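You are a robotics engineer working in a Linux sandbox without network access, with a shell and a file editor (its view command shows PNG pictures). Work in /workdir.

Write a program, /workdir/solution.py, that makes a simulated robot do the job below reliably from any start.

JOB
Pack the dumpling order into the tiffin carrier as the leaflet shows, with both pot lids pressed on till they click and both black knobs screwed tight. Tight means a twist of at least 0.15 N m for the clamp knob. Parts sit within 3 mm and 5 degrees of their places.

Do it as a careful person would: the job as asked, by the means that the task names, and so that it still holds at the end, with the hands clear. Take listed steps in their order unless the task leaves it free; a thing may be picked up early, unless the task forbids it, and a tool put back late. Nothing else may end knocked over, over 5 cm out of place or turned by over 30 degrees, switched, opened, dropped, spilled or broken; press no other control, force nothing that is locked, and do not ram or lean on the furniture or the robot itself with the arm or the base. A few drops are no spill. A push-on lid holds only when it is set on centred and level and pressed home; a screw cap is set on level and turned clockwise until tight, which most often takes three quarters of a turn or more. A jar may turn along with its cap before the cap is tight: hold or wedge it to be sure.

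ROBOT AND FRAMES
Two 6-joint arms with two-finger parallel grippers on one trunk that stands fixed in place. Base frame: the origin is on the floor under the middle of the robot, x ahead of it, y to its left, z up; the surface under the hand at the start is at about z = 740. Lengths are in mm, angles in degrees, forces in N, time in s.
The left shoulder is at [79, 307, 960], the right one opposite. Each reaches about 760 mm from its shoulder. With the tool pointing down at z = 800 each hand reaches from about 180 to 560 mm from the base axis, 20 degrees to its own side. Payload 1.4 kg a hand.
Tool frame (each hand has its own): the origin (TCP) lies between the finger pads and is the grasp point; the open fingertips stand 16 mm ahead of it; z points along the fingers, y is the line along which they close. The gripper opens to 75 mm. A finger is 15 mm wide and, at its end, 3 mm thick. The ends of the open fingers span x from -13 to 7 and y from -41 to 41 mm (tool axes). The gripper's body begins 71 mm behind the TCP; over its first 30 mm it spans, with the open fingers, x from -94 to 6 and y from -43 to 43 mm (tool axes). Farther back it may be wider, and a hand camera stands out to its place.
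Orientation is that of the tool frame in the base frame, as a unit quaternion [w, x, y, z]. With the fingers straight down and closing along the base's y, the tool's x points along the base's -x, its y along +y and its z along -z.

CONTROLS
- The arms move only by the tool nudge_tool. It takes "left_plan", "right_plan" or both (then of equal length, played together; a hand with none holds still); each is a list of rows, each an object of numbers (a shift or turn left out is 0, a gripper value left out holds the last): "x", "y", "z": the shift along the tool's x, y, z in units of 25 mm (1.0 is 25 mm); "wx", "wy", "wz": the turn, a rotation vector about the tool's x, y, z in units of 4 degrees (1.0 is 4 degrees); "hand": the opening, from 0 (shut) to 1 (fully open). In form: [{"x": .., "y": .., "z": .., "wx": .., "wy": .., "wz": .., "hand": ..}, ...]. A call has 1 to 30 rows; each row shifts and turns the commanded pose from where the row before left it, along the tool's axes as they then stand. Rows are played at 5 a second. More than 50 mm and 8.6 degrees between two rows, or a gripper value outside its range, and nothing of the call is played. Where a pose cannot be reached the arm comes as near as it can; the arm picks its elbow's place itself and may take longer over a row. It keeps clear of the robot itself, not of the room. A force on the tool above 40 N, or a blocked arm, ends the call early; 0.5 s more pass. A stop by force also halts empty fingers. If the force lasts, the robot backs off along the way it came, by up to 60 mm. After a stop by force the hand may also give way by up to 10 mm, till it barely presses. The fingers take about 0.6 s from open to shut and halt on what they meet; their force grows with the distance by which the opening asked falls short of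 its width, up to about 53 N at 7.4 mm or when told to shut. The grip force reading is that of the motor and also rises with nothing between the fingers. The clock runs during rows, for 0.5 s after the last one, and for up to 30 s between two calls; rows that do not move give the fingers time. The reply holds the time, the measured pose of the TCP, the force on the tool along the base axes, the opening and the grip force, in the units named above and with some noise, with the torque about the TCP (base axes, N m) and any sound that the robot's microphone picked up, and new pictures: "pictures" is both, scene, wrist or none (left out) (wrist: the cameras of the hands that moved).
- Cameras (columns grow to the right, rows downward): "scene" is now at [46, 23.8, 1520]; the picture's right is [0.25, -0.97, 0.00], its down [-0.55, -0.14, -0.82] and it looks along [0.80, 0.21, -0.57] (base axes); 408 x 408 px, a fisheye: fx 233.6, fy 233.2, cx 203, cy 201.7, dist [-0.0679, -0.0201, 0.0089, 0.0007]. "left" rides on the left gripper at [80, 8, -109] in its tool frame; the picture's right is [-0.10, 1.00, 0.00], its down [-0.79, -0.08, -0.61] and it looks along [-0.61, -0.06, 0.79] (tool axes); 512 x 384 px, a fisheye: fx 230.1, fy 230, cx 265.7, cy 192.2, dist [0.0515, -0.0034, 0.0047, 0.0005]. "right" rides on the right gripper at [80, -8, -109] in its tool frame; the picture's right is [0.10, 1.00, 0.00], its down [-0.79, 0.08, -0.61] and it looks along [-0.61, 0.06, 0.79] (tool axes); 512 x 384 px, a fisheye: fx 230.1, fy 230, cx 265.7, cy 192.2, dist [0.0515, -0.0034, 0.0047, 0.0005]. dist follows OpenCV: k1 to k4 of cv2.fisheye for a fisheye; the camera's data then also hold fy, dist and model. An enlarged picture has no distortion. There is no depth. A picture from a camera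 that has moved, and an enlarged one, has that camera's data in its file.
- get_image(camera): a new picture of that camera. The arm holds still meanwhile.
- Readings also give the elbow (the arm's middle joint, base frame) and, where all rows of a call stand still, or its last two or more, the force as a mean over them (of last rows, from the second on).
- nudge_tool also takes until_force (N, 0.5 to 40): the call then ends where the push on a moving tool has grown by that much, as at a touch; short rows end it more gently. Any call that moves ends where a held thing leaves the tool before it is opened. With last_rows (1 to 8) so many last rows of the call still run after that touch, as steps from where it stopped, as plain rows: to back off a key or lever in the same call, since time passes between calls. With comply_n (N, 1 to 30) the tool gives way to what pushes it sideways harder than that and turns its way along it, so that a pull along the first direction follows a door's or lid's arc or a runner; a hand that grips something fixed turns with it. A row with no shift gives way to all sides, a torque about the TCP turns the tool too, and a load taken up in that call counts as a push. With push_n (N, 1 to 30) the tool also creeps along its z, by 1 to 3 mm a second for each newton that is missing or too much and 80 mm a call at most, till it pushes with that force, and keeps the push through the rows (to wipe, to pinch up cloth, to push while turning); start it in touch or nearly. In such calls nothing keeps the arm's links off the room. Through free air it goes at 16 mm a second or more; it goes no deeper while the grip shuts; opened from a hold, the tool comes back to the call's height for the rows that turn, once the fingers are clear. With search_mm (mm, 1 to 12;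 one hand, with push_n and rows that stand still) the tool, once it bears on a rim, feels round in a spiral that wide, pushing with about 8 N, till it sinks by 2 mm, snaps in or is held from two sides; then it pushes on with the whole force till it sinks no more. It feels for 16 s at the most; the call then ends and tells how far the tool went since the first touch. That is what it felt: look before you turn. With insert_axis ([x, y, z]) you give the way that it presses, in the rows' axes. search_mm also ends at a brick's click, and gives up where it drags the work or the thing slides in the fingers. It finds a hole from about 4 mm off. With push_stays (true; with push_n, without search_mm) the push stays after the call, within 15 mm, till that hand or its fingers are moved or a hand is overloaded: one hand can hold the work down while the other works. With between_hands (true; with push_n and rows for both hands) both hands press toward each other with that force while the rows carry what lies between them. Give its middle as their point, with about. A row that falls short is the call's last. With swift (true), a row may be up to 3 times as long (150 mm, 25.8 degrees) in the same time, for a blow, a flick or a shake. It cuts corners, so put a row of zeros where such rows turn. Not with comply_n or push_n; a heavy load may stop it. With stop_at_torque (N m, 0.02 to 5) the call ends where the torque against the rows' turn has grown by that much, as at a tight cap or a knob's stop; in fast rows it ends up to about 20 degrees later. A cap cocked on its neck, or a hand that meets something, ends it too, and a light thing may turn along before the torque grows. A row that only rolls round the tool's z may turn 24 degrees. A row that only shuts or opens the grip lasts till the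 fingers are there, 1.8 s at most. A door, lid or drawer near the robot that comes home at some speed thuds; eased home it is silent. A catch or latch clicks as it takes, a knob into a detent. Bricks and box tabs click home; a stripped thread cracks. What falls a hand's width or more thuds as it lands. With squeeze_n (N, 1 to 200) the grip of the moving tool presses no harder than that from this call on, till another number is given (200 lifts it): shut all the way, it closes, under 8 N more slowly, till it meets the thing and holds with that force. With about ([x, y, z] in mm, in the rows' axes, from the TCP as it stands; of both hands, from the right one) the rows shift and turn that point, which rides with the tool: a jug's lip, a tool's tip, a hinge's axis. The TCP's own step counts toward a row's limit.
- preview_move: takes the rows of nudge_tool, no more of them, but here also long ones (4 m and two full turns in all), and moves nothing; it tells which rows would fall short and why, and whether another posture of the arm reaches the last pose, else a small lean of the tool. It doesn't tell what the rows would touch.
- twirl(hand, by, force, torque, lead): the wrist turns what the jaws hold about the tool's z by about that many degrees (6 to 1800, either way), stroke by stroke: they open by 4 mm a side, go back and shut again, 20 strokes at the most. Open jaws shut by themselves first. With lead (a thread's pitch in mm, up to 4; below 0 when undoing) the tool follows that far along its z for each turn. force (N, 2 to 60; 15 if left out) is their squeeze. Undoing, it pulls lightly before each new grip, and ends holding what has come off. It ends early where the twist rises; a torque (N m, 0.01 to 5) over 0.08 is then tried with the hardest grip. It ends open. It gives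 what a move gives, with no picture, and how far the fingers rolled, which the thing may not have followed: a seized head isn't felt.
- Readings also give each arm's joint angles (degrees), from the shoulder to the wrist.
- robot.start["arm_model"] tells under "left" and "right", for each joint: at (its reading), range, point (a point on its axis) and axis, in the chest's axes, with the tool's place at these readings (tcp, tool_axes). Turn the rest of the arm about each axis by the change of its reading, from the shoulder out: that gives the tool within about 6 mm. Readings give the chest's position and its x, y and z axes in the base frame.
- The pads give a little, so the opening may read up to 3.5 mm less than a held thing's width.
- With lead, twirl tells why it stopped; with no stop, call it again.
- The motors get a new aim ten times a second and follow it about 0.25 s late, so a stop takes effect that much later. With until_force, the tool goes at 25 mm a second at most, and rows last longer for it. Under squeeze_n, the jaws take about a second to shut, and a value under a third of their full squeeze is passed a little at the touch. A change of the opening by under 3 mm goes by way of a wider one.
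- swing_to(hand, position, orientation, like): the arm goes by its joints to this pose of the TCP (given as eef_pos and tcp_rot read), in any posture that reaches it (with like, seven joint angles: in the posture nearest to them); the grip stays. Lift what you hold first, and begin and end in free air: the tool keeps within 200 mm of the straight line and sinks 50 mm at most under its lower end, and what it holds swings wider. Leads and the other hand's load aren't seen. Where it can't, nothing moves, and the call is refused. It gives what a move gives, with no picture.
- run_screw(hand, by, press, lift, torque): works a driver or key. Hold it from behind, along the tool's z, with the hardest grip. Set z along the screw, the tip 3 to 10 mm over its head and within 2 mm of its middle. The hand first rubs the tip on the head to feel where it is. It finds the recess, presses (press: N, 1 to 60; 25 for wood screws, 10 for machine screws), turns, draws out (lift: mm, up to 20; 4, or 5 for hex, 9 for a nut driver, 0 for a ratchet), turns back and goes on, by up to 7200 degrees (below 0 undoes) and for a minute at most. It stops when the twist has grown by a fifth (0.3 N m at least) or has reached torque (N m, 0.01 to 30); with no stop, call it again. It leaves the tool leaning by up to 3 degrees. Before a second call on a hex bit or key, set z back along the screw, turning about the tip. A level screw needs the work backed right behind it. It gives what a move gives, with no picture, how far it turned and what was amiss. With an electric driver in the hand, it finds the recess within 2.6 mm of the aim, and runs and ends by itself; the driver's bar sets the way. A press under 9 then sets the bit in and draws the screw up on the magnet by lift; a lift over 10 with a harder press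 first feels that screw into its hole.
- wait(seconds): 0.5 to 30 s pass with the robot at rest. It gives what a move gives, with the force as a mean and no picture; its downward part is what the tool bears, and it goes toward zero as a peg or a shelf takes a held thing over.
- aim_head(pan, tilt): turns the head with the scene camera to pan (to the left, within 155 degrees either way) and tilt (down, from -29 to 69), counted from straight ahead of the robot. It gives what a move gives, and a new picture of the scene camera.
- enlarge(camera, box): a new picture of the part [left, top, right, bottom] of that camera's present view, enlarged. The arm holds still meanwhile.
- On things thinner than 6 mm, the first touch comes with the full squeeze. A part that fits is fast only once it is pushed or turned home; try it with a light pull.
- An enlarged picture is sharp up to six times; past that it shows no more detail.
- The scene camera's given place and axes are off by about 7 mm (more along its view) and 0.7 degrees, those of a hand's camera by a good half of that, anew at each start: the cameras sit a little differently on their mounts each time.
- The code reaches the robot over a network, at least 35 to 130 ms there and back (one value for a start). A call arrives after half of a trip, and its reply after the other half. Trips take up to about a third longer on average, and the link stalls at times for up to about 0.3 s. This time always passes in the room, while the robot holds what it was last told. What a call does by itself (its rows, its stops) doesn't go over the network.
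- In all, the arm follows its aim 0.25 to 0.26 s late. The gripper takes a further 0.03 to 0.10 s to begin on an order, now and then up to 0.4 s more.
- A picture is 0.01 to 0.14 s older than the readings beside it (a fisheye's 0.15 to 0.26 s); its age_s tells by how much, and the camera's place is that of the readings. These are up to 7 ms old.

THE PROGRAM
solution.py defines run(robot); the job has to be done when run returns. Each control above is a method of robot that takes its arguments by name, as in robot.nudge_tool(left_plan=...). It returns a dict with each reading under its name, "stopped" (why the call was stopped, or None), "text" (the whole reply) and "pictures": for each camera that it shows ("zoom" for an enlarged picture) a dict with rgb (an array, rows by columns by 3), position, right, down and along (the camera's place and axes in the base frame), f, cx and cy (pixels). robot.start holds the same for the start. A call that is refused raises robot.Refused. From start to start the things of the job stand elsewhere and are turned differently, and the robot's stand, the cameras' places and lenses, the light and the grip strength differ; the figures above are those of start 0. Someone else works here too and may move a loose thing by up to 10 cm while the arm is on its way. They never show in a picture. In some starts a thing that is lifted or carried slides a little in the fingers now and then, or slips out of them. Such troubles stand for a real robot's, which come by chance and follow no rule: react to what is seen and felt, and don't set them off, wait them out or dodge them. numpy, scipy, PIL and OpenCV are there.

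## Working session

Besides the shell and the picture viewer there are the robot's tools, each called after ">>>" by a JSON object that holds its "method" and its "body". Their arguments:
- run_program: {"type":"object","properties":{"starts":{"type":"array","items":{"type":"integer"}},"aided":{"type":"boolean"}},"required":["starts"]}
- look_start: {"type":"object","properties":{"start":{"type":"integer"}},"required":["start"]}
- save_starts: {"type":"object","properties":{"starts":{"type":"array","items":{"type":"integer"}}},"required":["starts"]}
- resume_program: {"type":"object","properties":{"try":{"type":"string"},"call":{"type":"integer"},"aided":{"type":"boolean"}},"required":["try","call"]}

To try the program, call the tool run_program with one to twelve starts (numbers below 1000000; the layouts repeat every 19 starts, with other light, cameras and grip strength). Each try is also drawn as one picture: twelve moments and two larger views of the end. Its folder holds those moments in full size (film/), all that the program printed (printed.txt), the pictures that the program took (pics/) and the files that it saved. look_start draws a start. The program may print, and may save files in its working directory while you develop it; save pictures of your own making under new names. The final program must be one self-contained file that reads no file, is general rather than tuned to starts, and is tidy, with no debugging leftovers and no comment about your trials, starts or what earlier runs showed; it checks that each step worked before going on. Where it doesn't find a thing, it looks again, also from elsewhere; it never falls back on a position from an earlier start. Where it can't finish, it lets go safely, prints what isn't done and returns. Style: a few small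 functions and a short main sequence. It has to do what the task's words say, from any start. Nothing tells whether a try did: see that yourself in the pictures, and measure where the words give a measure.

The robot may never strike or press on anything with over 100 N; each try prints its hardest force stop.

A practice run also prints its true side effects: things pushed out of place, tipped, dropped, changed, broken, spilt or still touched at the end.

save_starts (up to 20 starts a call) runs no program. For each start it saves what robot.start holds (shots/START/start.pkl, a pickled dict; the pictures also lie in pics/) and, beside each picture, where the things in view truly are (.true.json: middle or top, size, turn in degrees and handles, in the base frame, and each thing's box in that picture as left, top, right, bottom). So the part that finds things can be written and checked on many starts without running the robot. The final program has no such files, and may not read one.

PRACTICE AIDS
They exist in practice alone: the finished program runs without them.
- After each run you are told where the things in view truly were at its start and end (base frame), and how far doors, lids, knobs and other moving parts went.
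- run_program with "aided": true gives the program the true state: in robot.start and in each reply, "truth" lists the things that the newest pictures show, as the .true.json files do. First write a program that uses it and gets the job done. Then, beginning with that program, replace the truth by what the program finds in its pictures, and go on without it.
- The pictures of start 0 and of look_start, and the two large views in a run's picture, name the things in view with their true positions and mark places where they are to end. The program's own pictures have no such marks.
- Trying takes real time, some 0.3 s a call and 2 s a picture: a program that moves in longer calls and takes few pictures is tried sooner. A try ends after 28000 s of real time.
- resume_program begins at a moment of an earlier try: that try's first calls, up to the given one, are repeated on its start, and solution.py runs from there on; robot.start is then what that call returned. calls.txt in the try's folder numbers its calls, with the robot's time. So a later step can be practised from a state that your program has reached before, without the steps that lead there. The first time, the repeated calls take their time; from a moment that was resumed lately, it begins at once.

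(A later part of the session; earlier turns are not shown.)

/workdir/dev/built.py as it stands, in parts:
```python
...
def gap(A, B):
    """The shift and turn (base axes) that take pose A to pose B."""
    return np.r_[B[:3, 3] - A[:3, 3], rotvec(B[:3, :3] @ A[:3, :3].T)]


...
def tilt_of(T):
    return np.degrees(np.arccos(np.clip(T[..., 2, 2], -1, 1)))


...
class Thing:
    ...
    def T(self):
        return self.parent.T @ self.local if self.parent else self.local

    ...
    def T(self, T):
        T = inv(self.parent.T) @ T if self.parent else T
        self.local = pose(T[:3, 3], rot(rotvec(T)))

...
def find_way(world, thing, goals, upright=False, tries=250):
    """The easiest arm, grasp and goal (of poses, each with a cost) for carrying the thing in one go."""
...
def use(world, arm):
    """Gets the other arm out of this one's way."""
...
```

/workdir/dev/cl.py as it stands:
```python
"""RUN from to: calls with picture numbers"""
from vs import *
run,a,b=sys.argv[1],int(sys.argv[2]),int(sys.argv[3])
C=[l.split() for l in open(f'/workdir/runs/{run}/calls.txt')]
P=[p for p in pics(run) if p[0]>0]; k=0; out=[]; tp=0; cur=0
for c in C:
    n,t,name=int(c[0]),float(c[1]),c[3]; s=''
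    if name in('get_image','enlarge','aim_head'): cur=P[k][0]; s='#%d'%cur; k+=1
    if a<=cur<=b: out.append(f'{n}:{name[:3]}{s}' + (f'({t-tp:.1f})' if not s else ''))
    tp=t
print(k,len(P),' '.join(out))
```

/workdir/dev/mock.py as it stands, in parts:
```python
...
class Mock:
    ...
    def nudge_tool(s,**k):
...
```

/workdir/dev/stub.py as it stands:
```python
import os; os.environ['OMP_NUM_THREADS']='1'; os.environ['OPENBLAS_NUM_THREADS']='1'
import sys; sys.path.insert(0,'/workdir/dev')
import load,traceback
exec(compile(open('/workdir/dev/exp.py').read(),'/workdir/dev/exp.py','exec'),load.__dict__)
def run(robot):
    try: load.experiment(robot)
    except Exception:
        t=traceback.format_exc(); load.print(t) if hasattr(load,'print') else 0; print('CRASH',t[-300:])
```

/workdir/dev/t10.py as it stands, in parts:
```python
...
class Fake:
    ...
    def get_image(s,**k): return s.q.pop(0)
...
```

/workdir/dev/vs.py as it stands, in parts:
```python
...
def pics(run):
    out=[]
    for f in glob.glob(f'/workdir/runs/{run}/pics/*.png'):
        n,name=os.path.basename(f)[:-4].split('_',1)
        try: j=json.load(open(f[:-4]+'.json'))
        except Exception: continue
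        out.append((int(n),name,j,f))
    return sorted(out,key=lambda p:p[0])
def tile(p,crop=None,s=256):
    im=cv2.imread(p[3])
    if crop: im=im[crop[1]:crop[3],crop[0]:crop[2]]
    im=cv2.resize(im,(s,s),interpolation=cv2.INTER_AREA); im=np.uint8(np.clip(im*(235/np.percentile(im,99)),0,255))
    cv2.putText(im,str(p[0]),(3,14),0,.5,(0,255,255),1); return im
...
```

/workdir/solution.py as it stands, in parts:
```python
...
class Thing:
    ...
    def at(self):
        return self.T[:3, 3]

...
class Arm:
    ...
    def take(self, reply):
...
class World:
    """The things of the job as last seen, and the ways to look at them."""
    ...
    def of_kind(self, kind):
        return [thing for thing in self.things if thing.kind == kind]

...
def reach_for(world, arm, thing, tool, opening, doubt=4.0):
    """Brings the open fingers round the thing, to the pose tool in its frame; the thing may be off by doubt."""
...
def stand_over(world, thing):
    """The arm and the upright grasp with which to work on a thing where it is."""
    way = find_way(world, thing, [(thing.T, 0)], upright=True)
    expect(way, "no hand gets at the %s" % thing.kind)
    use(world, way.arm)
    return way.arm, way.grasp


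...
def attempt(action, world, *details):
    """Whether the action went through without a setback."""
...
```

View /workdir/pics/a.png

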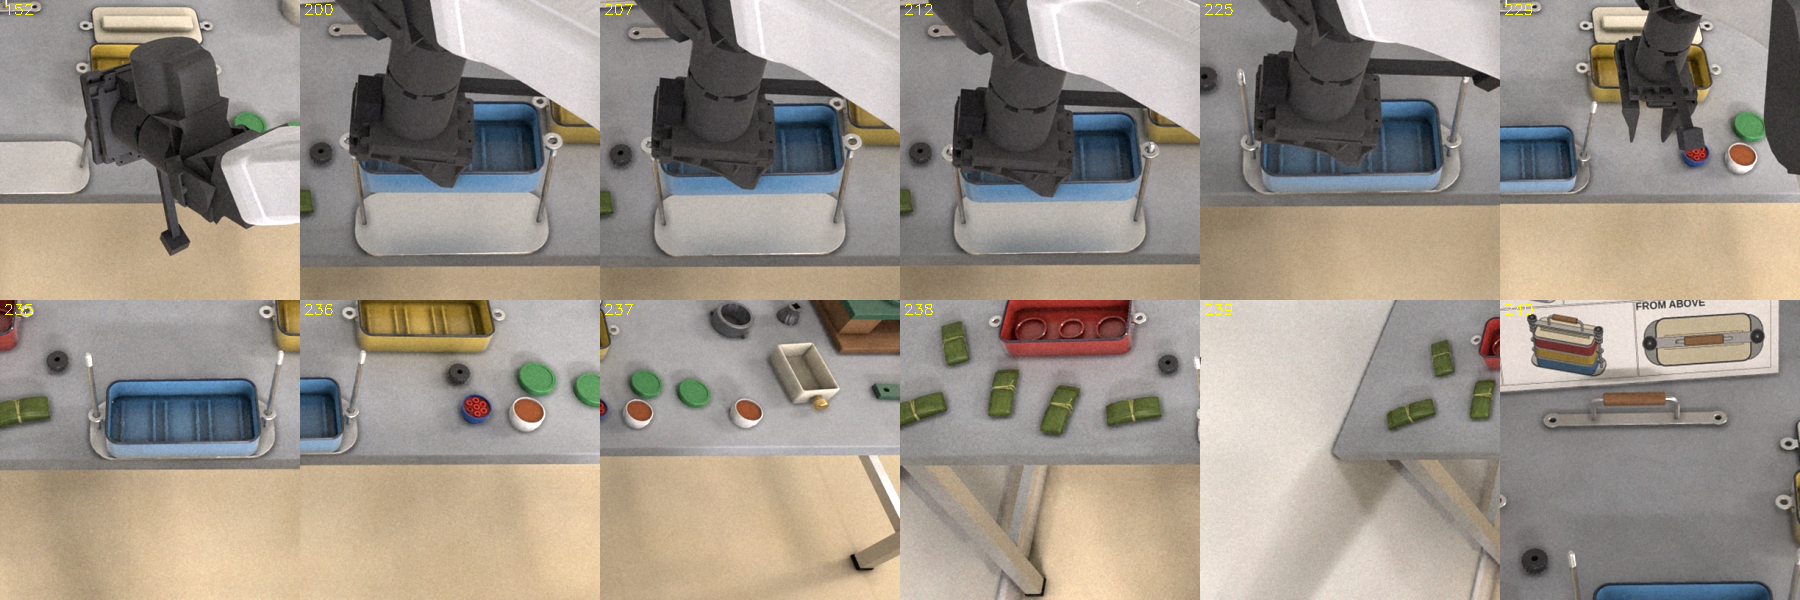

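```bash
cd /workdir/dev; python3 - <<'E'
from vs import *
R='/workdir/runs/039_start120/'
t=[]
for f in sorted(glob.glob(R+'film/*'))[3:9]:
    im=cv2.imread(f); h,w=im.shape[:2]; c=im[int(h*.3):int(h*.75),int(w*.35):int(w*.8)]; c=cv2.resize(c,(450,450),interpolation=cv2.INTER_CUBIC); c=np.uint8(np.clip(c*1.5,0,255)); cv2.putText(c,f[-12:],(3,14),0,.5,(0,255,255),1); t.append(c)
P={p[0]:p for p in pics('039_start120')}
t+=[tile(P[149],(0,0,384,384),450),tile(P[228],(76,0,460,384),450)]
cv2.imwrite('/workdir/pics/a.png',np.vstack([np.hstack(t[:4]),np.hstack(t[4:])]))
E
python3 cl.py 039_start120 118 160; sed -n '105,125p;193,196p' ../runs/039_start120/calls.txt | tr '\n' ';'
```

```text
183 183 96:get#118 97:nud(2.0) 98:nud(1.8) 99:nud(1.6) 100:nud(1.4) 101:nud(1.8) 102:get#125 103:nud(6.2) 104:get#128 105:nud(2.2) 106:nud(1.8) 107:nud(1.8) 108:get#132 109:nud(1.9) 110:nud(5.1) 111:get#136 112:nud(2.2) 113:get#138 114:nud(2.0) 115:nud(1.8) 116:nud(1.2) 117:nud(1.2) 118:nud(4.8) 119:nud(2.0) 120:nud(1.3) 121:nud(1.2) 122:nud(1.8) 123:get#149 124:nud(2.1) 125:get#151 126:enl#152 127:nud(25.1) 128:swi(0.9) 129:nud(7.2) 130:nud(1.0) 131:get#158 132:nud(2.3) 133:nud(1.9) 134:nud(1.8)
105 189.1 s nudge_tool;106 190.9 s nudge_tool;107 192.7 s nudge_tool;108 192.8 s get_image;109 194.7 s nudge_tool;110 199.8 s nudge_tool;111 199.9 s get_image;112 202.1 s nudge_tool;113 202.2 s get_image;114 204.2 s nudge_tool;115 206.0 s nudge_tool;116 207.2 s nudge_tool;117 208.4 s nudge_tool;118 213.2 s nudge_tool;119 215.2 s nudge_tool;120 216.5 s nudge_tool;121 217.7 s nudge_tool;122 219.5 s nudge_tool;123 219.6 s get_image;124 221.7 s nudge_tool;125 221.8 s get_image;193 353.3 s nudge_tool;194 354.3 s nudge_tool;195 354.4 s get_image;196 354.9 s enlarge;
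```

View /workdir/pics/a.png

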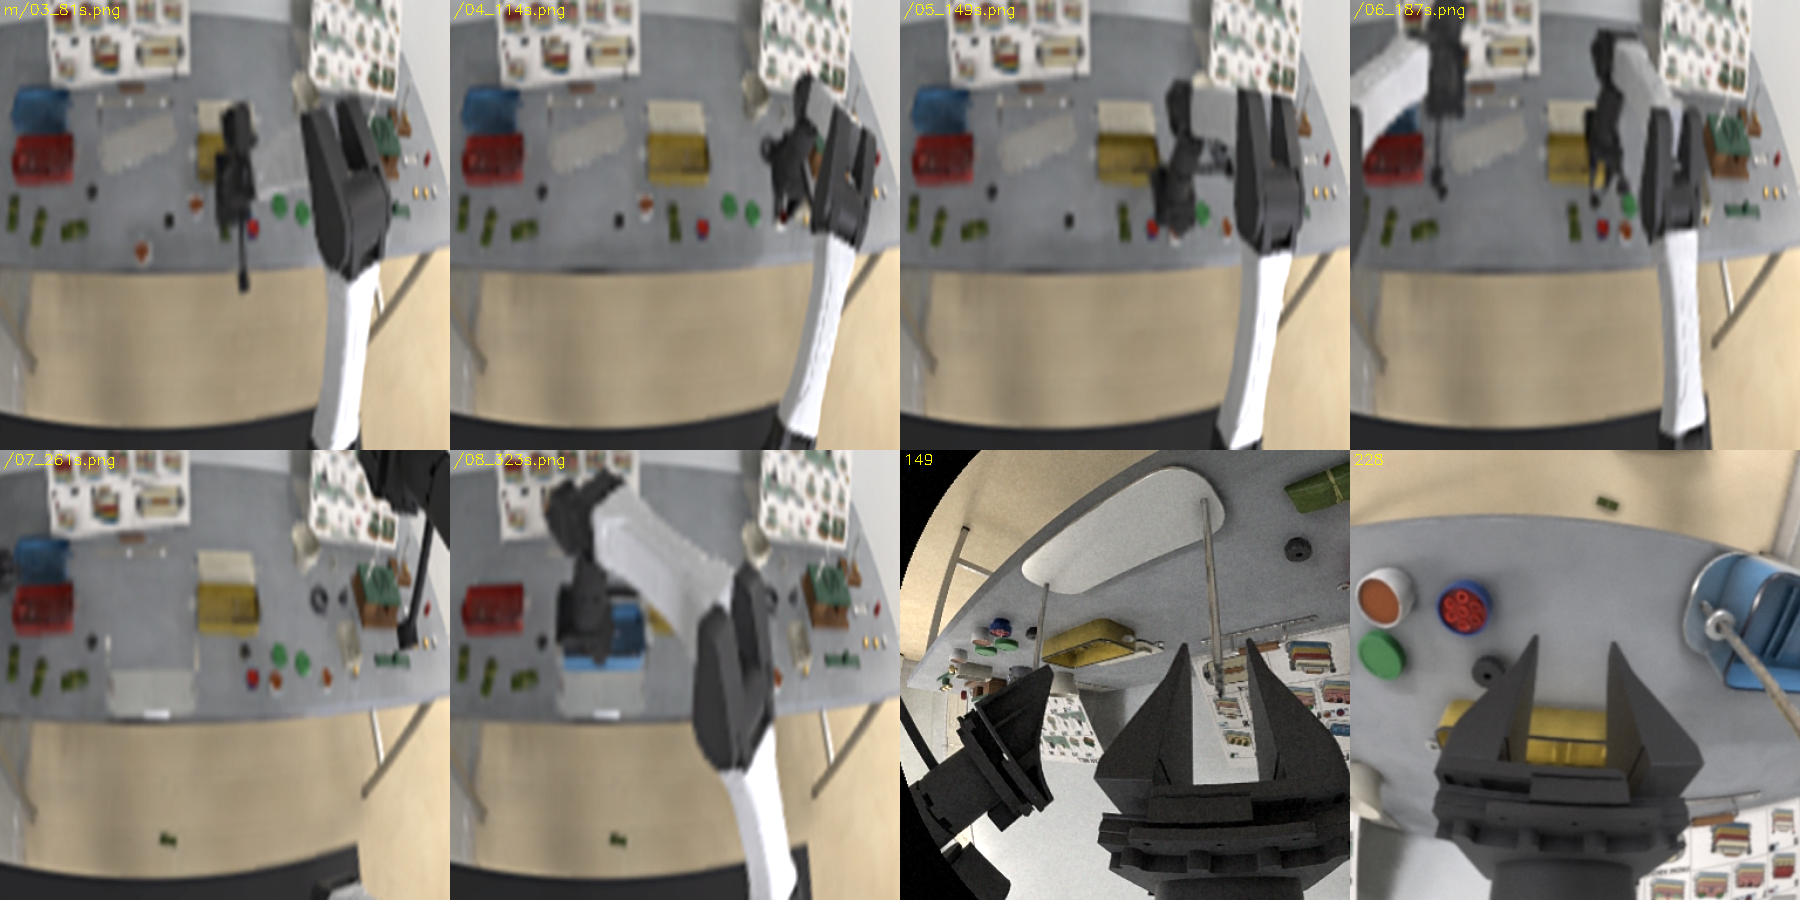

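```bash
cd /workdir/dev; python3 - <<'E'
from vs import *
P={p[0]:p for p in pics('039_start120')}
t=[cv2.resize(cv2.imread(P[k][3]),(768,576)) for k in (128,132,136,138)]
cv2.imwrite('/workdir/pics/a.png',np.vstack([np.hstack(t[:2]),np.hstack(t[2:])]))
for k in (125,136,138,151,228): print(k,P[k][2]['position'],P[k][2]['along'])
E
```

```text
125 [451.1, -257.9, 899.6] [0.6394, 0.032, -0.7682]
136 [570.7, -175.3, 871.8] [0.7517, 0.6563, 0.0649]
138 [573.9, -169.3, 868.3] [0.7488, 0.6593, 0.0672]
151 [315.0, -168.8, 870.6] [0.9268, 0.3675, 0.0776]
228 [403.9, -196.8, 903.0] [0.6384, 0.0332, -0.7689]
```

View /workdir/pics/a.png

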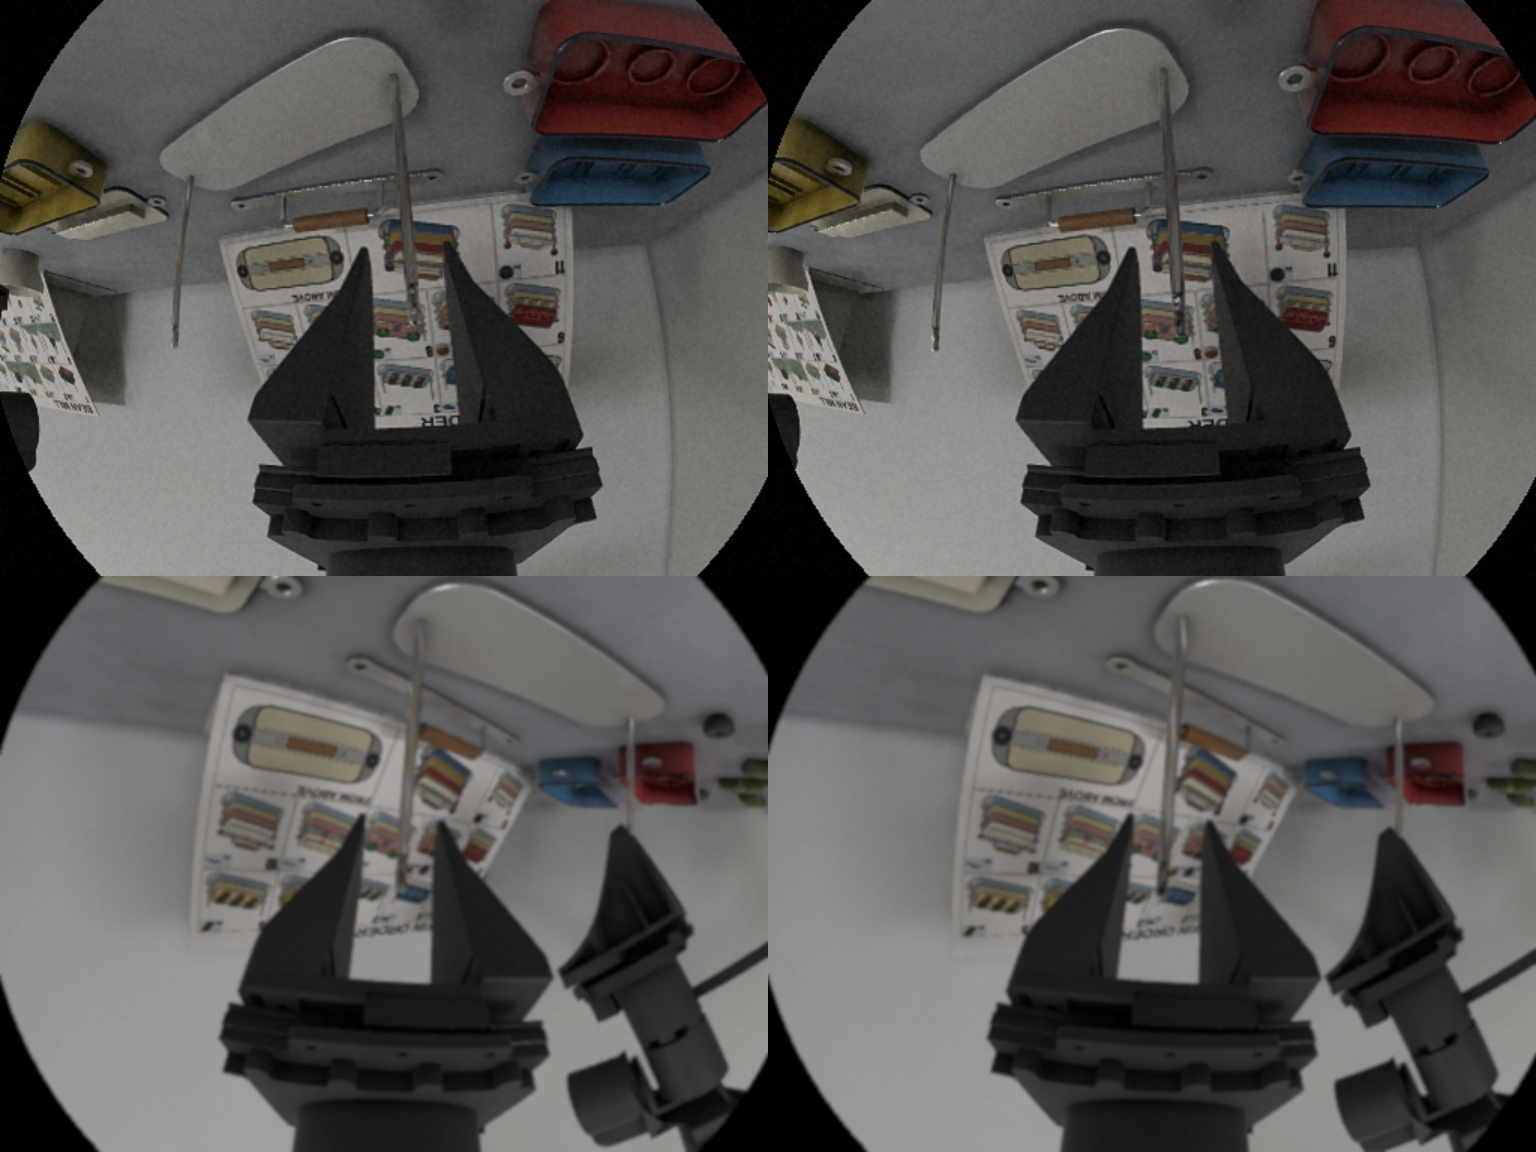

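```bash
cd /workdir/dev; cp stub.py ../solution.py; cat > exp.py <<'E'
import traceback
def experiment(robot):
    def size(side):
        r=robot.get_image(camera=side); p=np.array(r[side+'_eef_pos']); T=[t for t in r.get('truth') or [] if 'leaf' in t['name']]
        if not T: return ''
        t=min(T,key=lambda t:norm(np.array(t['centre'])-p)); return t['centre'],t['size']
    def do(side,rows,**k):
        r=robot.nudge_tool(**{side+'_plan':rows},**k); do.r=r
        return '%.1f/%.1f%s'%(r[side+'_gripper_width'],r[side+'_gripper_force'],'!' if r['stopped'] else '')
    def trials(side,L,lift=True):
        for o,sq in L:
            out=[do(side,[{'hand':o/75},{}],squeeze_n=sq),do(side,[{}]*6)]
            if lift: out+=[do(side,[{'z':-.25}]*2+[{}]),do(side,[{'z':.25}]*2+[{}])]
            print('!',side[0],o,sq,*out); do(side,[{'hand':39/75},{}],squeeze_n=200)
    L=[(20.7,2.5),(0,2.5),(20.7,3),(20.7,2.5),(20.7,4),(20.7,2.5),(0,3)]
    if robot.start['time']>5:
        s=robot.start; print('!',s['left_eef_pos'],s['left_gripper_width'],s['left_gripper_force'],size('left'))
        trials('left',L); print('!',size('left')); return
    w=World(robot); attempt(get_ready,w)
    t=min(w.of_kind('parcel'),key=lambda t:np.hypot(t.at[0]-450,t.at[1]-400))
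    do('left',[{'hand':39/75},{}]); print('! empty'); trials('left',[(20.7,2.5),(0,2.5),(0,3)],False); w.arms[0].take(do.r)
    for _ in range(3):
        try: arm,grasp=stand_over(w,t); reach_for(w,arm,t,grasp.pick,39); break
        except Setback as e: print('!',e)
    print('!',size(arm.side)); trials(arm.side,L); print('!',size(arm.side))
E
```

```text
(no output)
```

>>> {"method": "run_program", "body": {"starts": [120,133,135,138], "aided": true}}

```text
start 120: the program ran to its end; ended at 76 s after 40 calls; force stops 0; side effects: none; picture: runs/040_start120/film.png
truly, at the start (base frame, mm): carrier frame middle [662.0, 17.0, 815.0], turned -70.0 degrees; parcel tin middle [736.0, 303.0, 758.0], turned -93.0 degrees; steamed leaf parcel middle [489.0, 445.0, 748.0], turned 115.0 degrees; steamed leaf parcel middle [516.0, 342.0, 748.0], turned 3.0 degrees; steamed leaf parcel middle [490.0, 265.0, 748.0], turned -11.0 degrees; parcel tin middle [618.0, -220.0, 758.0], turned -91.0 degrees; steamed leaf parcel middle [596.0, 426.0, 748.0], turned -158.0 degrees; steamed leaf parcel middle [487.0, 172.0, 748.0], turned 102.0 degrees; steamed leaf parcel middle [523.0, 77.0, 748.0], turned 10.0 degrees; sauce tin middle [619.0, 273.0, 758.0], turned -89.0 degrees; sauce pot middle [443.0, 7.0, 751.0], turned -138.0 degrees; sauce pot middle [525.0, -125.0, 751.0], turned 9.0 degrees; chilli dish middle [482.0, -266.0, 750.0], turned -5.0 degrees; tin cover middle [725.0, -236.0, 747.0], turned -90.0 degrees; carrying handle middle [763.0, 35.0, 762.0], turned -89.0 degrees; sauce pot lid middle [515.0, -420.0, 745.0], turned -92.0 degrees
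truly, at the end (base frame, mm): carrier frame middle [662.0, 17.0, 815.0], turned -70.0 degrees; parcel tin middle [736.0, 303.0, 758.0], turned -93.0 degrees; steamed leaf parcel middle [489.0, 445.0, 748.0], turned 115.0 degrees; steamed leaf parcel middle [516.0, 342.0, 748.0], turned 3.0 degrees; steamed leaf parcel middle [490.0, 265.0, 748.0], turned -11.0 degrees; parcel tin middle [618.0, -220.0, 758.0], turned -91.0 degrees; steamed leaf parcel middle [596.0, 426.0, 748.0], turned -158.0 degrees; steamed leaf parcel middle [487.0, 172.0, 748.0], turned 102.0 degrees; steamed leaf parcel middle [523.0, 77.0, 748.0], turned 10.0 degrees; sauce tin middle [619.0, 273.0, 758.0], turned -89.0 degrees; sauce pot middle [443.0, 7.0, 751.0], turned -138.0 degrees; sauce pot middle [525.0, -125.0, 751.0], turned 9.0 degrees; chilli dish middle [482.0, -266.0, 750.0], turned -5.0 degrees; tin cover middle [725.0, -236.0, 747.0], turned -90.0 degrees; carrying handle middle [763.0, 35.0, 762.0], turned -89.0 degrees; sauce pot lid middle [515.0, -420.0, 745.0], turned -92.0 degrees
! empty
! l 20.7 2.5 20.1/0.0 20.1/0.2
! l 0 2.5 0.0/9.4 0.0/10.1
! l 0 3 0.0/9.1 0.0/9.5
! no hand gets at the parcel
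! no hand gets at the parcel
! no hand gets at the parcel
CRASH ad.experiment(robot)
         ~~~~~~~~~~~~~~~^^^^^^^
  File "/workdir/dev/exp.py", line 25, in experiment
    print('!',size(arm.side)); trials(arm.side,L); print('!',size(arm.side))
                   ^^^
UnboundLocalError: cannot access local variable 'arm' where it is not associated with a value

start 133: the program ran to its end; ended at 74 s after 40 calls; force stops 0; side effects: none; picture: runs/040_start133/film.png
truly, at the start (base frame, mm): carrier frame middle [628.0, -37.0, 815.0], turned -92.0 degrees; parcel tin middle [786.0, 289.0, 758.0], turned 171.0 degrees; steamed leaf parcel middle [465.0, 326.0, 748.0], turned 20.0 degrees; steamed leaf parcel middle [472.0, 259.0, 748.0], turned -16.0 degrees; steamed leaf parcel middle [460.0, 114.0, 748.0], turned 62.0 degrees; parcel tin middle [580.0, -269.0, 758.0], turned -89.0 degrees; steamed leaf parcel middle [446.0, 406.0, 748.0], turned 81.0 degrees; steamed leaf parcel middle [726.0, 144.0, 748.0], turned 178.0 degrees; steamed leaf parcel middle [452.0, -69.0, 748.0], turned -87.0 degrees; sauce tin middle [573.0, 254.0, 758.0], turned -90.0 degrees; sauce pot middle [465.0, 23.0, 751.0], turned 1.0 degrees; sauce pot middle [469.0, -182.0, 751.0], turned 17.0 degrees; chilli dish middle [435.0, -447.0, 750.0], turned 111.0 degrees; tin cover middle [783.0, -331.0, 747.0], turned -166.0 degrees; carrying handle middle [714.0, -57.0, 762.0], turned -87.0 degrees; sauce pot lid middle [472.0, -307.0, 745.0], turned -81.0 degrees
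truly, at the end (base frame, mm): carrier frame middle [628.0, -37.0, 815.0], turned -92.0 degrees; parcel tin middle [786.0, 289.0, 758.0], turned 171.0 degrees; steamed leaf parcel middle [465.0, 326.0, 748.0], turned 20.0 degrees; steamed leaf parcel middle [472.0, 259.0, 748.0], turned -16.0 degrees; steamed leaf parcel middle [460.0, 114.0, 748.0], turned 62.0 degrees; parcel tin middle [580.0, -269.0, 758.0], turned -89.0 degrees; steamed leaf parcel middle [446.0, 406.0, 748.0], turned 81.0 degrees; steamed leaf parcel middle [726.0, 144.0, 748.0], turned 178.0 degrees; steamed leaf parcel middle [452.0, -69.0, 748.0], turned -87.0 degrees; sauce tin middle [573.0, 254.0, 758.0], turned -90.0 degrees; sauce pot middle [465.0, 23.0, 751.0], turned 1.0 degrees; sauce pot middle [469.0, -182.0, 751.0], turned 17.0 degrees; chilli dish middle [435.0, -447.0, 750.0], turned 111.0 degrees; tin cover middle [783.0, -331.0, 747.0], turned -166.0 degrees; carrying handle middle [714.0, -57.0, 762.0], turned -87.0 degrees; sauce pot lid middle [472.0, -307.0, 745.0], turned -81.0 degrees
! empty
! l 20.7 2.5 20.9/0.1 20.9/0.0
! l 0 2.5 0.0/9.5 0.0/10.4
! l 0 3 0.2/0.1 0.2/0.0
! no hand gets at the parcel
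! no hand gets at the parcel
! no hand gets at the parcel
CRASH ad.experiment(robot)
         ~~~~~~~~~~~~~~~^^^^^^^
  File "/workdir/dev/exp.py", line 25, in experiment
    print('!',size(arm.side)); trials(arm.side,L); print('!',size(arm.side))
                   ^^^
UnboundLocalError: cannot access local variable 'arm' where it is not associated with a value

start 135: the program ran to its end; ended at 92 s after 51 calls; force stops 0; side effects: none; picture: runs/040_start135/film.png
truly, at the start (base frame, mm): carrier frame middle [572.0, -27.0, 815.0], turned -96.0 degrees; parcel tin middle [700.0, 295.0, 758.0], turned -114.0 degrees; steamed leaf parcel middle [410.0, 220.0, 748.0], turned -165.0 degrees; steamed leaf parcel middle [369.0, 407.0, 748.0], turned 0.0 degrees; steamed leaf parcel middle [509.0, 414.0, 748.0], turned 2.0 degrees; parcel tin middle [504.0, -351.0, 758.0], turned -74.0 degrees; steamed leaf parcel middle [394.0, 163.0, 748.0], turned -1.0 degrees; steamed leaf parcel middle [395.0, 100.0, 748.0], turned -9.0 degrees; steamed leaf parcel middle [403.0, 29.0, 748.0], turned 13.0 degrees; sauce tin middle [532.0, 228.0, 758.0], turned -89.0 degrees; sauce pot middle [475.0, -55.0, 751.0], turned 51.0 degrees; sauce pot middle [413.0, -188.0, 751.0], turned -100.0 degrees; chilli dish middle [380.0, -459.0, 750.0], turned -76.0 degrees; tin cover middle [655.0, -284.0, 747.0], turned -84.0 degrees; carrying handle middle [683.0, -28.0, 762.0], turned -95.0 degrees; sauce pot lid middle [404.0, -46.0, 745.0], turned 112.0 degrees
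truly, at the end (base frame, mm): carrier frame middle [572.0, -27.0, 815.0], turned -96.0 degrees; parcel tin middle [700.0, 295.0, 758.0], turned -114.0 degrees; steamed leaf parcel middle [410.0, 220.0, 748.0], turned -165.0 degrees; steamed leaf parcel middle [369.0, 407.0, 748.0], turned 0.0 degrees; steamed leaf parcel middle [449.0, 342.0, 748.0], turned -3.0 degrees; parcel tin middle [504.0, -351.0, 758.0], turned -74.0 degrees; steamed leaf parcel middle [394.0, 163.0, 748.0], turned -1.0 degrees; steamed leaf parcel middle [395.0, 100.0, 748.0], turned -9.0 degrees; steamed leaf parcel middle [403.0, 29.0, 748.0], turned 13.0 degrees; sauce tin middle [532.0, 228.0, 758.0], turned -89.0 degrees; sauce pot middle [475.0, -55.0, 751.0], turned 51.0 degrees; sauce pot middle [413.0, -188.0, 751.0], turned -100.0 degrees; chilli dish middle [380.0, -459.0, 750.0], turned -76.0 degrees; tin cover middle [655.0, -284.0, 747.0], turned -84.0 degrees; carrying handle middle [683.0, -28.0, 762.0], turned -95.0 degrees; sauce pot lid middle [404.0, -46.0, 745.0], turned 112.0 degrees
! empty
! l 20.7 2.5 20.1/0.0 20.1/0.0
! l 0 2.5 0.0/11.1 0.0/11.5
! l 0 3 0.0/11.9 0.0/11.8
! the parcel is not where it was
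CRASH side))
              ~~~~^^^^^^^^^^
  File "/workdir/dev/exp.py", line 4, in size
    r=robot.get_image(camera=side); p=np.array(r[side+'_eef_pos']); T=[t for t in r.get('truth') or [] if 'leaf' in t['name']]
                                               ~^^^^^^^^^^^^^^^^^
KeyError: 'left_eef_pos'

start 138: the program ran to its end; ended at 74 s after 40 calls; force stops 0; side effects: none; picture: runs/040_start138/film.png
truly, at the start (base frame, mm): carrier frame middle [553.0, 30.0, 815.0], turned -90.0 degrees; parcel tin middle [649.0, 287.0, 758.0], turned -83.0 degrees; steamed leaf parcel middle [439.0, 490.0, 748.0], turned 88.0 degrees; steamed leaf parcel middle [365.0, 373.0, 748.0], turned -8.0 degrees; steamed leaf parcel middle [400.0, 275.0, 748.0], turned 20.0 degrees; parcel tin middle [493.0, -226.0, 758.0], turned -85.0 degrees; steamed leaf parcel middle [506.0, 181.0, 748.0], turned 12.0 degrees; steamed leaf parcel middle [409.0, 59.0, 748.0], turned 16.0 degrees; steamed leaf parcel middle [406.0, -31.0, 748.0], turned -119.0 degrees; sauce tin middle [517.0, 325.0, 758.0], turned 85.0 degrees; sauce pot middle [681.0, 5.0, 751.0], turned -151.0 degrees; sauce pot middle [383.0, -103.0, 751.0], turned 91.0 degrees; chilli dish middle [482.0, -427.0, 750.0], turned -18.0 degrees; tin cover middle [634.0, -218.0, 747.0], turned -96.0 degrees; carrying handle middle [620.0, 47.0, 762.0], turned 88.0 degrees; sauce pot lid middle [401.0, -165.0, 745.0], turned 95.0 degrees
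truly, at the end (base frame, mm): carrier frame middle [553.0, 30.0, 815.0], turned -90.0 degrees; parcel tin middle [649.0, 287.0, 758.0], turned -83.0 degrees; steamed leaf parcel middle [439.0, 490.0, 748.0], turned 88.0 degrees; steamed leaf parcel middle [365.0, 373.0, 748.0], turned -8.0 degrees; steamed leaf parcel middle [400.0, 275.0, 748.0], turned 20.0 degrees; parcel tin middle [493.0, -226.0, 758.0], turned -85.0 degrees; steamed leaf parcel middle [506.0, 181.0, 748.0], turned 12.0 degrees; steamed leaf parcel middle [409.0, 59.0, 748.0], turned 16.0 degrees; steamed leaf parcel middle [406.0, -31.0, 748.0], turned -119.0 degrees; sauce tin middle [517.0, 325.0, 758.0], turned 85.0 degrees; sauce pot middle [681.0, 5.0, 751.0], turned -151.0 degrees; sauce pot middle [383.0, -103.0, 751.0], turned 91.0 degrees; chilli dish middle [482.0, -427.0, 750.0], turned -18.0 degrees; tin cover middle [634.0, -218.0, 747.0], turned -96.0 degrees; carrying handle middle [620.0, 47.0, 762.0], turned 88.0 degrees; sauce pot lid middle [401.0, -165.0, 745.0], turned 95.0 degrees
! empty
! l 20.7 2.5 20.1/0.1 20.1/0.0
! l 0 2.5 0.0/10.7 0.0/10.8
! l 0 3 0.3/0.1 0.3/0.0
! no hand gets at the parcel
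! no hand gets at the parcel
! no hand gets at the parcel
CRASH ad.experiment(robot)
         ~~~~~~~~~~~~~~~^^^^^^^
  File "/workdir/dev/exp.py", line 25, in experiment
    print('!',size(arm.side)); trials(arm.side,L); print('!',size(arm.side))
                   ^^^
UnboundLocalError: cannot access local variable 'arm' where it is not associated with a value
```

```bash
cd /workdir/dev; cat > exp.py <<'E'
import traceback
def experiment(robot):
    def size(side):
        r=robot.get_image(camera=side); p=np.array(do.r[side+'_eef_pos']); T=[t for t in r.get('truth') or [] if 'leaf' in t['name']]
        if not T: return ''
        t=min(T,key=lambda t:norm(np.array(t['centre'])-p)); return t['centre'],t['size']
    def do(side,rows,**k):
        r=robot.nudge_tool(**{side+'_plan':rows},**k); do.r=r
        return '%.1f/%.1f%s'%(r[side+'_gripper_width'],r[side+'_gripper_force'],'!' if r['stopped'] else '')
    def trials(side,L,lift=True):
        for o,sq in L:
            t0=do.r['time']; out=[do(side,[{'hand':o/75},{}],squeeze_n=sq),'%.1fs'%(do.r['time']-t0),do(side,[{}]*6)]
            if lift: out+=[do(side,[{'z':-.25}]*2+[{}]),do(side,[{'z':.25}]*2+[{}])]
            print('!',side[0],o,sq,*out); do(side,[{'hand':39/75},{}],squeeze_n=200)
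    L=[(20.7,2.5),(20.7,2.5),(20.7,3),(20.7,4),(20.7,2.5),(0,2.5),(0,3),(20.7,2.5)]
    w=World(robot); attempt(get_ready,w)
    for _ in range(3):
        t=min(w.of_kind('parcel'),key=lambda t:np.hypot(t.at[0]-440,t.at[1]-480))
        try: way=find_way(w,t,[(t.T,0)]); arm,grasp=way.arm,way.grasp; use(w,arm); reach_for(w,arm,t,grasp.pick,grasp.opening); break
        except Setback as e: print('!',e); attempt(take_stock,w)
    do(arm.side,[{}]); print('!',size(arm.side),t.at.round(1),'tilt %.0f'%(180-tilt_of(arm.hand.T)),'miss',gap(t.T@grasp.pick,arm.hand.T).round(1)); trials(arm.side,L); print('!',size(arm.side))
E
```

```text
(no output)
```

>>> {"method": "run_program", "body": {"starts": [120,133,135,138], "aided": true}}

```text
start 120: the program ran to its end; ended at 128 s after 81 calls; force stops 0; side effects: none; picture: runs/041_start120/film.png
truly, at the start (base frame, mm): carrier frame middle [662.0, 17.0, 815.0], turned -70.0 degrees; parcel tin middle [736.0, 303.0, 758.0], turned -93.0 degrees; steamed leaf parcel middle [489.0, 445.0, 748.0], turned 115.0 degrees; steamed leaf parcel middle [516.0, 342.0, 748.0], turned 3.0 degrees; steamed leaf parcel middle [490.0, 265.0, 748.0], turned -11.0 degrees; parcel tin middle [618.0, -220.0, 758.0], turned -91.0 degrees; steamed leaf parcel middle [596.0, 426.0, 748.0], turned -158.0 degrees; steamed leaf parcel middle [487.0, 172.0, 748.0], turned 102.0 degrees; steamed leaf parcel middle [523.0, 77.0, 748.0], turned 10.0 degrees; sauce tin middle [619.0, 273.0, 758.0], turned -89.0 degrees; sauce pot middle [443.0, 7.0, 751.0], turned -138.0 degrees; sauce pot middle [525.0, -125.0, 751.0], turned 9.0 degrees; chilli dish middle [482.0, -266.0, 750.0], turned -5.0 degrees; tin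 cover middle [725.0, -236.0, 747.0], turned -90.0 degrees; carrying handle middle [763.0, 35.0, 762.0], turned -89.0 degrees; sauce pot lid middle [515.0, -420.0, 745.0], turned -92.0 degrees
truly, at the end (base frame, mm): carrier frame middle [662.0, 17.0, 815.0], turned -70.0 degrees; parcel tin middle [736.0, 303.0, 758.0], turned -93.0 degrees; steamed leaf parcel middle [488.0, 446.0, 748.0], turned 114.0 degrees; steamed leaf parcel middle [516.0, 342.0, 748.0], turned 3.0 degrees; steamed leaf parcel middle [490.0, 265.0, 748.0], turned -11.0 degrees; parcel tin middle [618.0, -220.0, 758.0], turned -91.0 degrees; steamed leaf parcel middle [596.0, 426.0, 748.0], turned -158.0 degrees; steamed leaf parcel middle [487.0, 172.0, 748.0], turned 102.0 degrees; steamed leaf parcel middle [523.0, 77.0, 748.0], turned 10.0 degrees; sauce tin middle [619.0, 273.0, 758.0], turned -89.0 degrees; sauce pot middle [443.0, 7.0, 751.0], turned -138.0 degrees; sauce pot middle [525.0, -125.0, 751.0], turned 9.0 degrees; chilli dish middle [482.0, -266.0, 750.0], turned -5.0 degrees; tin cover middle [725.0, -236.0, 747.0], turned -90.0 degrees; carrying handle middle [763.0, 35.0, 762.0], turned -89.0 degrees; sauce pot lid middle [515.0, -420.0, 745.0], turned -92.0 degrees
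! ([489.0, 445.0, 748.0], [68.0, 28.0, 17.0]) [480.  450.2 740. ] tilt 10 miss [ 0.9  0.3 -0.9  0.  -0.2 -0.3]
! l 20.7 2.5 22.9/4.3 2.0s 22.9/4.6 22.9/4.6 22.9/4.4
! l 20.7 2.5 23.2/4.4 2.2s 23.2/4.3 23.2/4.7 23.2/4.2
! l 20.7 3 22.9/3.9 1.8s 22.9/3.7 22.9/3.1 22.9/4.2
! l 20.7 4 23.9/3.4 2.1s 23.9/2.9 23.9/2.4 23.9/3.2
! l 20.7 2.5 22.9/3.8 1.8s 23.2/4.4 23.2/4.8 23.2/4.6
! l 0 2.5 24.8/2.1 2.0s 24.8/2.3 24.8/2.3 24.8/1.9
! l 0 3 22.9/4.0 2.4s 23.2/4.9 23.2/4.2 23.2/4.6
! l 20.7 2.5 23.2/4.2 1.8s 23.2/4.4 23.2/3.9 23.2/4.4
! ([488.0, 446.0, 748.0], [68.0, 28.0, 17.0])

start 133: the program ran to its end; ended at 127 s after 81 calls; force stops 0; side effects: none; picture: runs/041_start133/film.png
truly, at the start (base frame, mm): carrier frame middle [628.0, -37.0, 815.0], turned -92.0 degrees; parcel tin middle [786.0, 289.0, 758.0], turned 171.0 degrees; steamed leaf parcel middle [465.0, 326.0, 748.0], turned 20.0 degrees; steamed leaf parcel middle [472.0, 259.0, 748.0], turned -16.0 degrees; steamed leaf parcel middle [460.0, 114.0, 748.0], turned 62.0 degrees; parcel tin middle [580.0, -269.0, 758.0], turned -89.0 degrees; steamed leaf parcel middle [446.0, 406.0, 748.0], turned 81.0 degrees; steamed leaf parcel middle [726.0, 144.0, 748.0], turned 178.0 degrees; steamed leaf parcel middle [452.0, -69.0, 748.0], turned -87.0 degrees; sauce tin middle [573.0, 254.0, 758.0], turned -90.0 degrees; sauce pot middle [465.0, 23.0, 751.0], turned 1.0 degrees; sauce pot middle [469.0, -182.0, 751.0], turned 17.0 degrees; chilli dish middle [435.0, -447.0, 750.0], turned 111.0 degrees; tin cover middle [783.0, -331.0, 747.0], turned -166.0 degrees; carrying handle middle [714.0, -57.0, 762.0], turned -87.0 degrees; sauce pot lid middle [472.0, -307.0, 745.0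], turned -81.0 degrees
truly, at the end (base frame, mm): carrier frame middle [628.0, -37.0, 815.0], turned -92.0 degrees; parcel tin middle [786.0, 289.0, 758.0], turned 171.0 degrees; steamed leaf parcel middle [465.0, 326.0, 748.0], turned 20.0 degrees; steamed leaf parcel middle [472.0, 259.0, 748.0], turned -16.0 degrees; steamed leaf parcel middle [460.0, 114.0, 748.0], turned 62.0 degrees; parcel tin middle [580.0, -269.0, 758.0], turned -89.0 degrees; steamed leaf parcel middle [442.0, 404.0, 748.0], turned 81.0 degrees; steamed leaf parcel middle [726.0, 144.0, 748.0], turned 178.0 degrees; steamed leaf parcel middle [452.0, -69.0, 748.0], turned -87.0 degrees; sauce tin middle [573.0, 254.0, 758.0], turned -90.0 degrees; sauce pot middle [465.0, 23.0, 751.0], turned 1.0 degrees; sauce pot middle [469.0, -182.0, 751.0], turned 17.0 degrees; chilli dish middle [435.0, -447.0, 750.0], turned 111.0 degrees; tin cover middle [783.0, -331.0, 747.0], turned -166.0 degrees; carrying handle middle [714.0, -57.0, 762.0], turned -87.0 degrees; sauce pot lid middle [472.0, -307.0, 745.0], turned -81.0 degrees
! ([446.0, 406.0, 748.0], [68.0, 28.0, 17.0]) [441.6 413.7 740. ] tilt 20 miss [ 0.8  0.1 -0.2  0.2 -0.3 -0. ]
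! l 20.7 2.5 23.1/4.6 2.0s 23.1/4.7 23.1/5.1 23.1/4.5
! l 20.7 2.5 23.1/4.5 1.8s 23.1/4.4 23.1/4.8 23.1/4.3
! l 20.7 3 23.1/3.9 1.8s 23.1/3.8 23.1/4.8 23.1/4.6
! l 20.7 4 24.0/3.6 1.9s 24.0/3.4 24.0/3.3 24.0/3.1
! l 20.7 2.5 23.1/4.6 1.8s 23.1/4.6 23.1/5.2 23.1/4.3
! l 0 2.5 23.1/4.0 1.8s 23.1/4.3 23.1/4.9 23.1/4.6
! l 0 3 24.0/2.4 1.8s 24.0/3.5 24.0/2.8 24.0/3.0
! l 20.7 2.5 23.1/4.2 1.8s 23.1/4.8 23.1/4.6 23.1/4.5
! ([442.0, 404.0, 748.0], [68.0, 28.0, 17.0])

start 135: the program ran to its end; ended at 123 s after 80 calls; force stops 0; side effects: none; picture: runs/041_start135/film.png
truly, at the start (base frame, mm): carrier frame middle [572.0, -27.0, 815.0], turned -96.0 degrees; parcel tin middle [700.0, 295.0, 758.0], turned -114.0 degrees; steamed leaf parcel middle [410.0, 220.0, 748.0], turned -165.0 degrees; steamed leaf parcel middle [369.0, 407.0, 748.0], turned 0.0 degrees; steamed leaf parcel middle [509.0, 414.0, 748.0], turned 2.0 degrees; parcel tin middle [504.0, -351.0, 758.0], turned -74.0 degrees; steamed leaf parcel middle [394.0, 163.0, 748.0], turned -1.0 degrees; steamed leaf parcel middle [395.0, 100.0, 748.0], turned -9.0 degrees; steamed leaf parcel middle [403.0, 29.0, 748.0], turned 13.0 degrees; sauce tin middle [532.0, 228.0, 758.0], turned -89.0 degrees; sauce pot middle [475.0, -55.0, 751.0], turned 51.0 degrees; sauce pot middle [413.0, -188.0, 751.0], turned -100.0 degrees; chilli dish middle [380.0, -459.0, 750.0], turned -76.0 degrees; tin cover middle [655.0, -284.0, 747.0], turned -84.0 degrees; carrying handle middle [683.0, -28.0, 762.0], turned -95.0 degrees; sauce pot lid middle [404.0, -46.0, 745.0], turned 112.0 degrees
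truly, at the end (base frame, mm): carrier frame middle [572.0, -27.0, 815.0], turned -96.0 degrees; parcel tin middle [700.0, 295.0, 758.0], turned -114.0 degrees; steamed leaf parcel middle [410.0, 220.0, 748.0], turned -165.0 degrees; steamed leaf parcel middle [369.0, 407.0, 748.0], turned 0.0 degrees; steamed leaf parcel middle [514.0, 413.0, 748.0], turned 2.0 degrees; parcel tin middle [504.0, -351.0, 758.0], turned -74.0 degrees; steamed leaf parcel middle [394.0, 163.0, 748.0], turned -1.0 degrees; steamed leaf parcel middle [395.0, 100.0, 748.0], turned -9.0 degrees; steamed leaf parcel middle [403.0, 29.0, 748.0], turned 13.0 degrees; sauce tin middle [532.0, 228.0, 758.0], turned -89.0 degrees; sauce pot middle [475.0, -55.0, 751.0], turned 51.0 degrees; sauce pot middle [413.0, -188.0, 751.0], turned -100.0 degrees; chilli dish middle [380.0, -459.0, 750.0], turned -76.0 degrees; tin cover middle [655.0, -284.0, 747.0], turned -84.0 degrees; carrying handle middle [683.0, -28.0, 762.0], turned -95.0 degrees; sauce pot lid middle [404.0, -46.0, 745.0], turned 112.0 degrees
! ([509.0, 414.0, 748.0], [68.0, 28.0, 17.0]) [501.7 415.4 740. ] tilt 0 miss [-1.1 -0.1 -0.6  0.1  0.  -0.1]
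! l 20.7 2.5 22.8/4.3 1.8s 22.8/4.2 22.8/4.3 22.8/4.3
! l 20.7 2.5 22.8/4.8 1.8s 22.8/4.8 22.8/4.8 22.8/4.4
! l 20.7 3 22.8/5.4 1.8s 22.8/5.2 22.8/5.1 22.8/4.9
! l 20.7 4 21.4/5.9 1.9s 21.4/6.4 21.4/5.9 21.4/6.1
! l 20.7 2.5 21.4/5.0 1.8s 21.4/5.4 21.4/5.8 21.4/5.5
! l 0 2.5 23.8/1.7 1.8s 23.8/2.0 23.8/1.6 23.8/2.1
! l 0 3 23.5/2.8 1.8s 23.5/2.3 23.5/2.4 23.5/2.7
! l 20.7 2.5 23.1/2.7 1.8s 23.1/2.4 23.1/2.6 23.1/3.0
! ([514.0, 413.0, 748.0], [68.0, 28.0, 17.0])

start 138: the program ran to its end; ended at 125 s after 80 calls; force stops 0; side effects: none; picture: runs/041_start138/film.png
truly, at the start (base frame, mm): carrier frame middle [553.0, 30.0, 815.0], turned -90.0 degrees; parcel tin middle [649.0, 287.0, 758.0], turned -83.0 degrees; steamed leaf parcel middle [439.0, 490.0, 748.0], turned 88.0 degrees; steamed leaf parcel middle [365.0, 373.0, 748.0], turned -8.0 degrees; steamed leaf parcel middle [400.0, 275.0, 748.0], turned 20.0 degrees; parcel tin middle [493.0, -226.0, 758.0], turned -85.0 degrees; steamed leaf parcel middle [506.0, 181.0, 748.0], turned 12.0 degrees; steamed leaf parcel middle [409.0, 59.0, 748.0], turned 16.0 degrees; steamed leaf parcel middle [406.0, -31.0, 748.0], turned -119.0 degrees; sauce tin middle [517.0, 325.0, 758.0], turned 85.0 degrees; sauce pot middle [681.0, 5.0, 751.0], turned -151.0 degrees; sauce pot middle [383.0, -103.0, 751.0], turned 91.0 degrees; chilli dish middle [482.0, -427.0, 750.0], turned -18.0 degrees; tin cover middle [634.0, -218.0, 747.0], turned -96.0 degrees; carrying handle middle [620.0, 47.0, 762.0], turned 88.0 degrees; sauce pot lid middle [401.0, -165.0, 745.0], turned 95.0 degrees
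truly, at the end (base frame, mm): carrier frame middle [553.0, 30.0, 815.0], turned -90.0 degrees; parcel tin middle [649.0, 287.0, 758.0], turned -83.0 degrees; steamed leaf parcel middle [436.0, 483.0, 748.0], turned 86.0 degrees; steamed leaf parcel middle [365.0, 373.0, 748.0], turned -8.0 degrees; steamed leaf parcel middle [400.0, 275.0, 748.0], turned 20.0 degrees; parcel tin middle [493.0, -226.0, 758.0], turned -85.0 degrees; steamed leaf parcel middle [506.0, 181.0, 748.0], turned 12.0 degrees; steamed leaf parcel middle [409.0, 59.0, 748.0], turned 16.0 degrees; steamed leaf parcel middle [406.0, -31.0, 748.0], turned -119.0 degrees; sauce tin middle [517.0, 325.0, 758.0], turned 85.0 degrees; sauce pot middle [681.0, 5.0, 751.0], turned -151.0 degrees; sauce pot middle [383.0, -103.0, 751.0], turned 91.0 degrees; chilli dish middle [482.0, -427.0, 750.0], turned -18.0 degrees; tin cover middle [634.0, -218.0, 747.0], turned -96.0 degrees; carrying handle middle [620.0, 47.0, 762.0], turned 88.0 degrees; sauce pot lid middle [401.0, -165.0, 745.0], turned 95.0 degrees
! ([439.0, 490.0, 748.0], [68.0, 28.0, 17.0]) [433.1 489.3 740. ] tilt 38 miss [-0.3 -1.2 -1.1 -0.  -0.2 -0.2]
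! l 20.7 2.5 22.8/4.0 2.0s 22.8/4.0 22.8/3.9 22.8/4.0
! l 20.7 2.5 22.8/4.6 1.8s 22.8/4.6 22.8/5.2 22.8/4.6
! l 20.7 3 24.5/2.5 1.6s 24.5/2.7 24.5/2.4 24.5/2.5
! l 20.7 4 24.5/2.7 1.6s 21.4/7.3 21.4/7.3 21.4/7.5
! l 20.7 2.5 24.1/2.5 1.8s 24.1/2.3 24.1/1.9 24.1/2.5
! l 0 2.5 24.5/2.4 1.8s 24.5/1.9 24.5/1.4 24.5/1.5
! l 0 3 24.1/1.7 1.6s 24.1/2.5 24.1/2.0 24.1/1.9
! l 20.7 2.5 22.8/3.6 1.8s 23.1/3.7 23.1/4.1 23.1/3.6
! ([436.0, 483.0, 748.0], [68.0, 28.0, 17.0])
```

>>> {"method": "save_starts", "body": {"starts": [120,133,135,138]}}

```text
shots/120: start.pkl, pics/000_scene.true.json, pics/000_right.true.json, pics/000_left.true.json
shots/133: start.pkl, pics/000_scene.true.json, pics/000_right.true.json, pics/000_left.true.json
shots/135: start.pkl, pics/000_scene.true.json, pics/000_right.true.json, pics/000_left.true.json
shots/138: start.pkl, pics/000_scene.true.json, pics/000_right.true.json, pics/000_left.true.json
```

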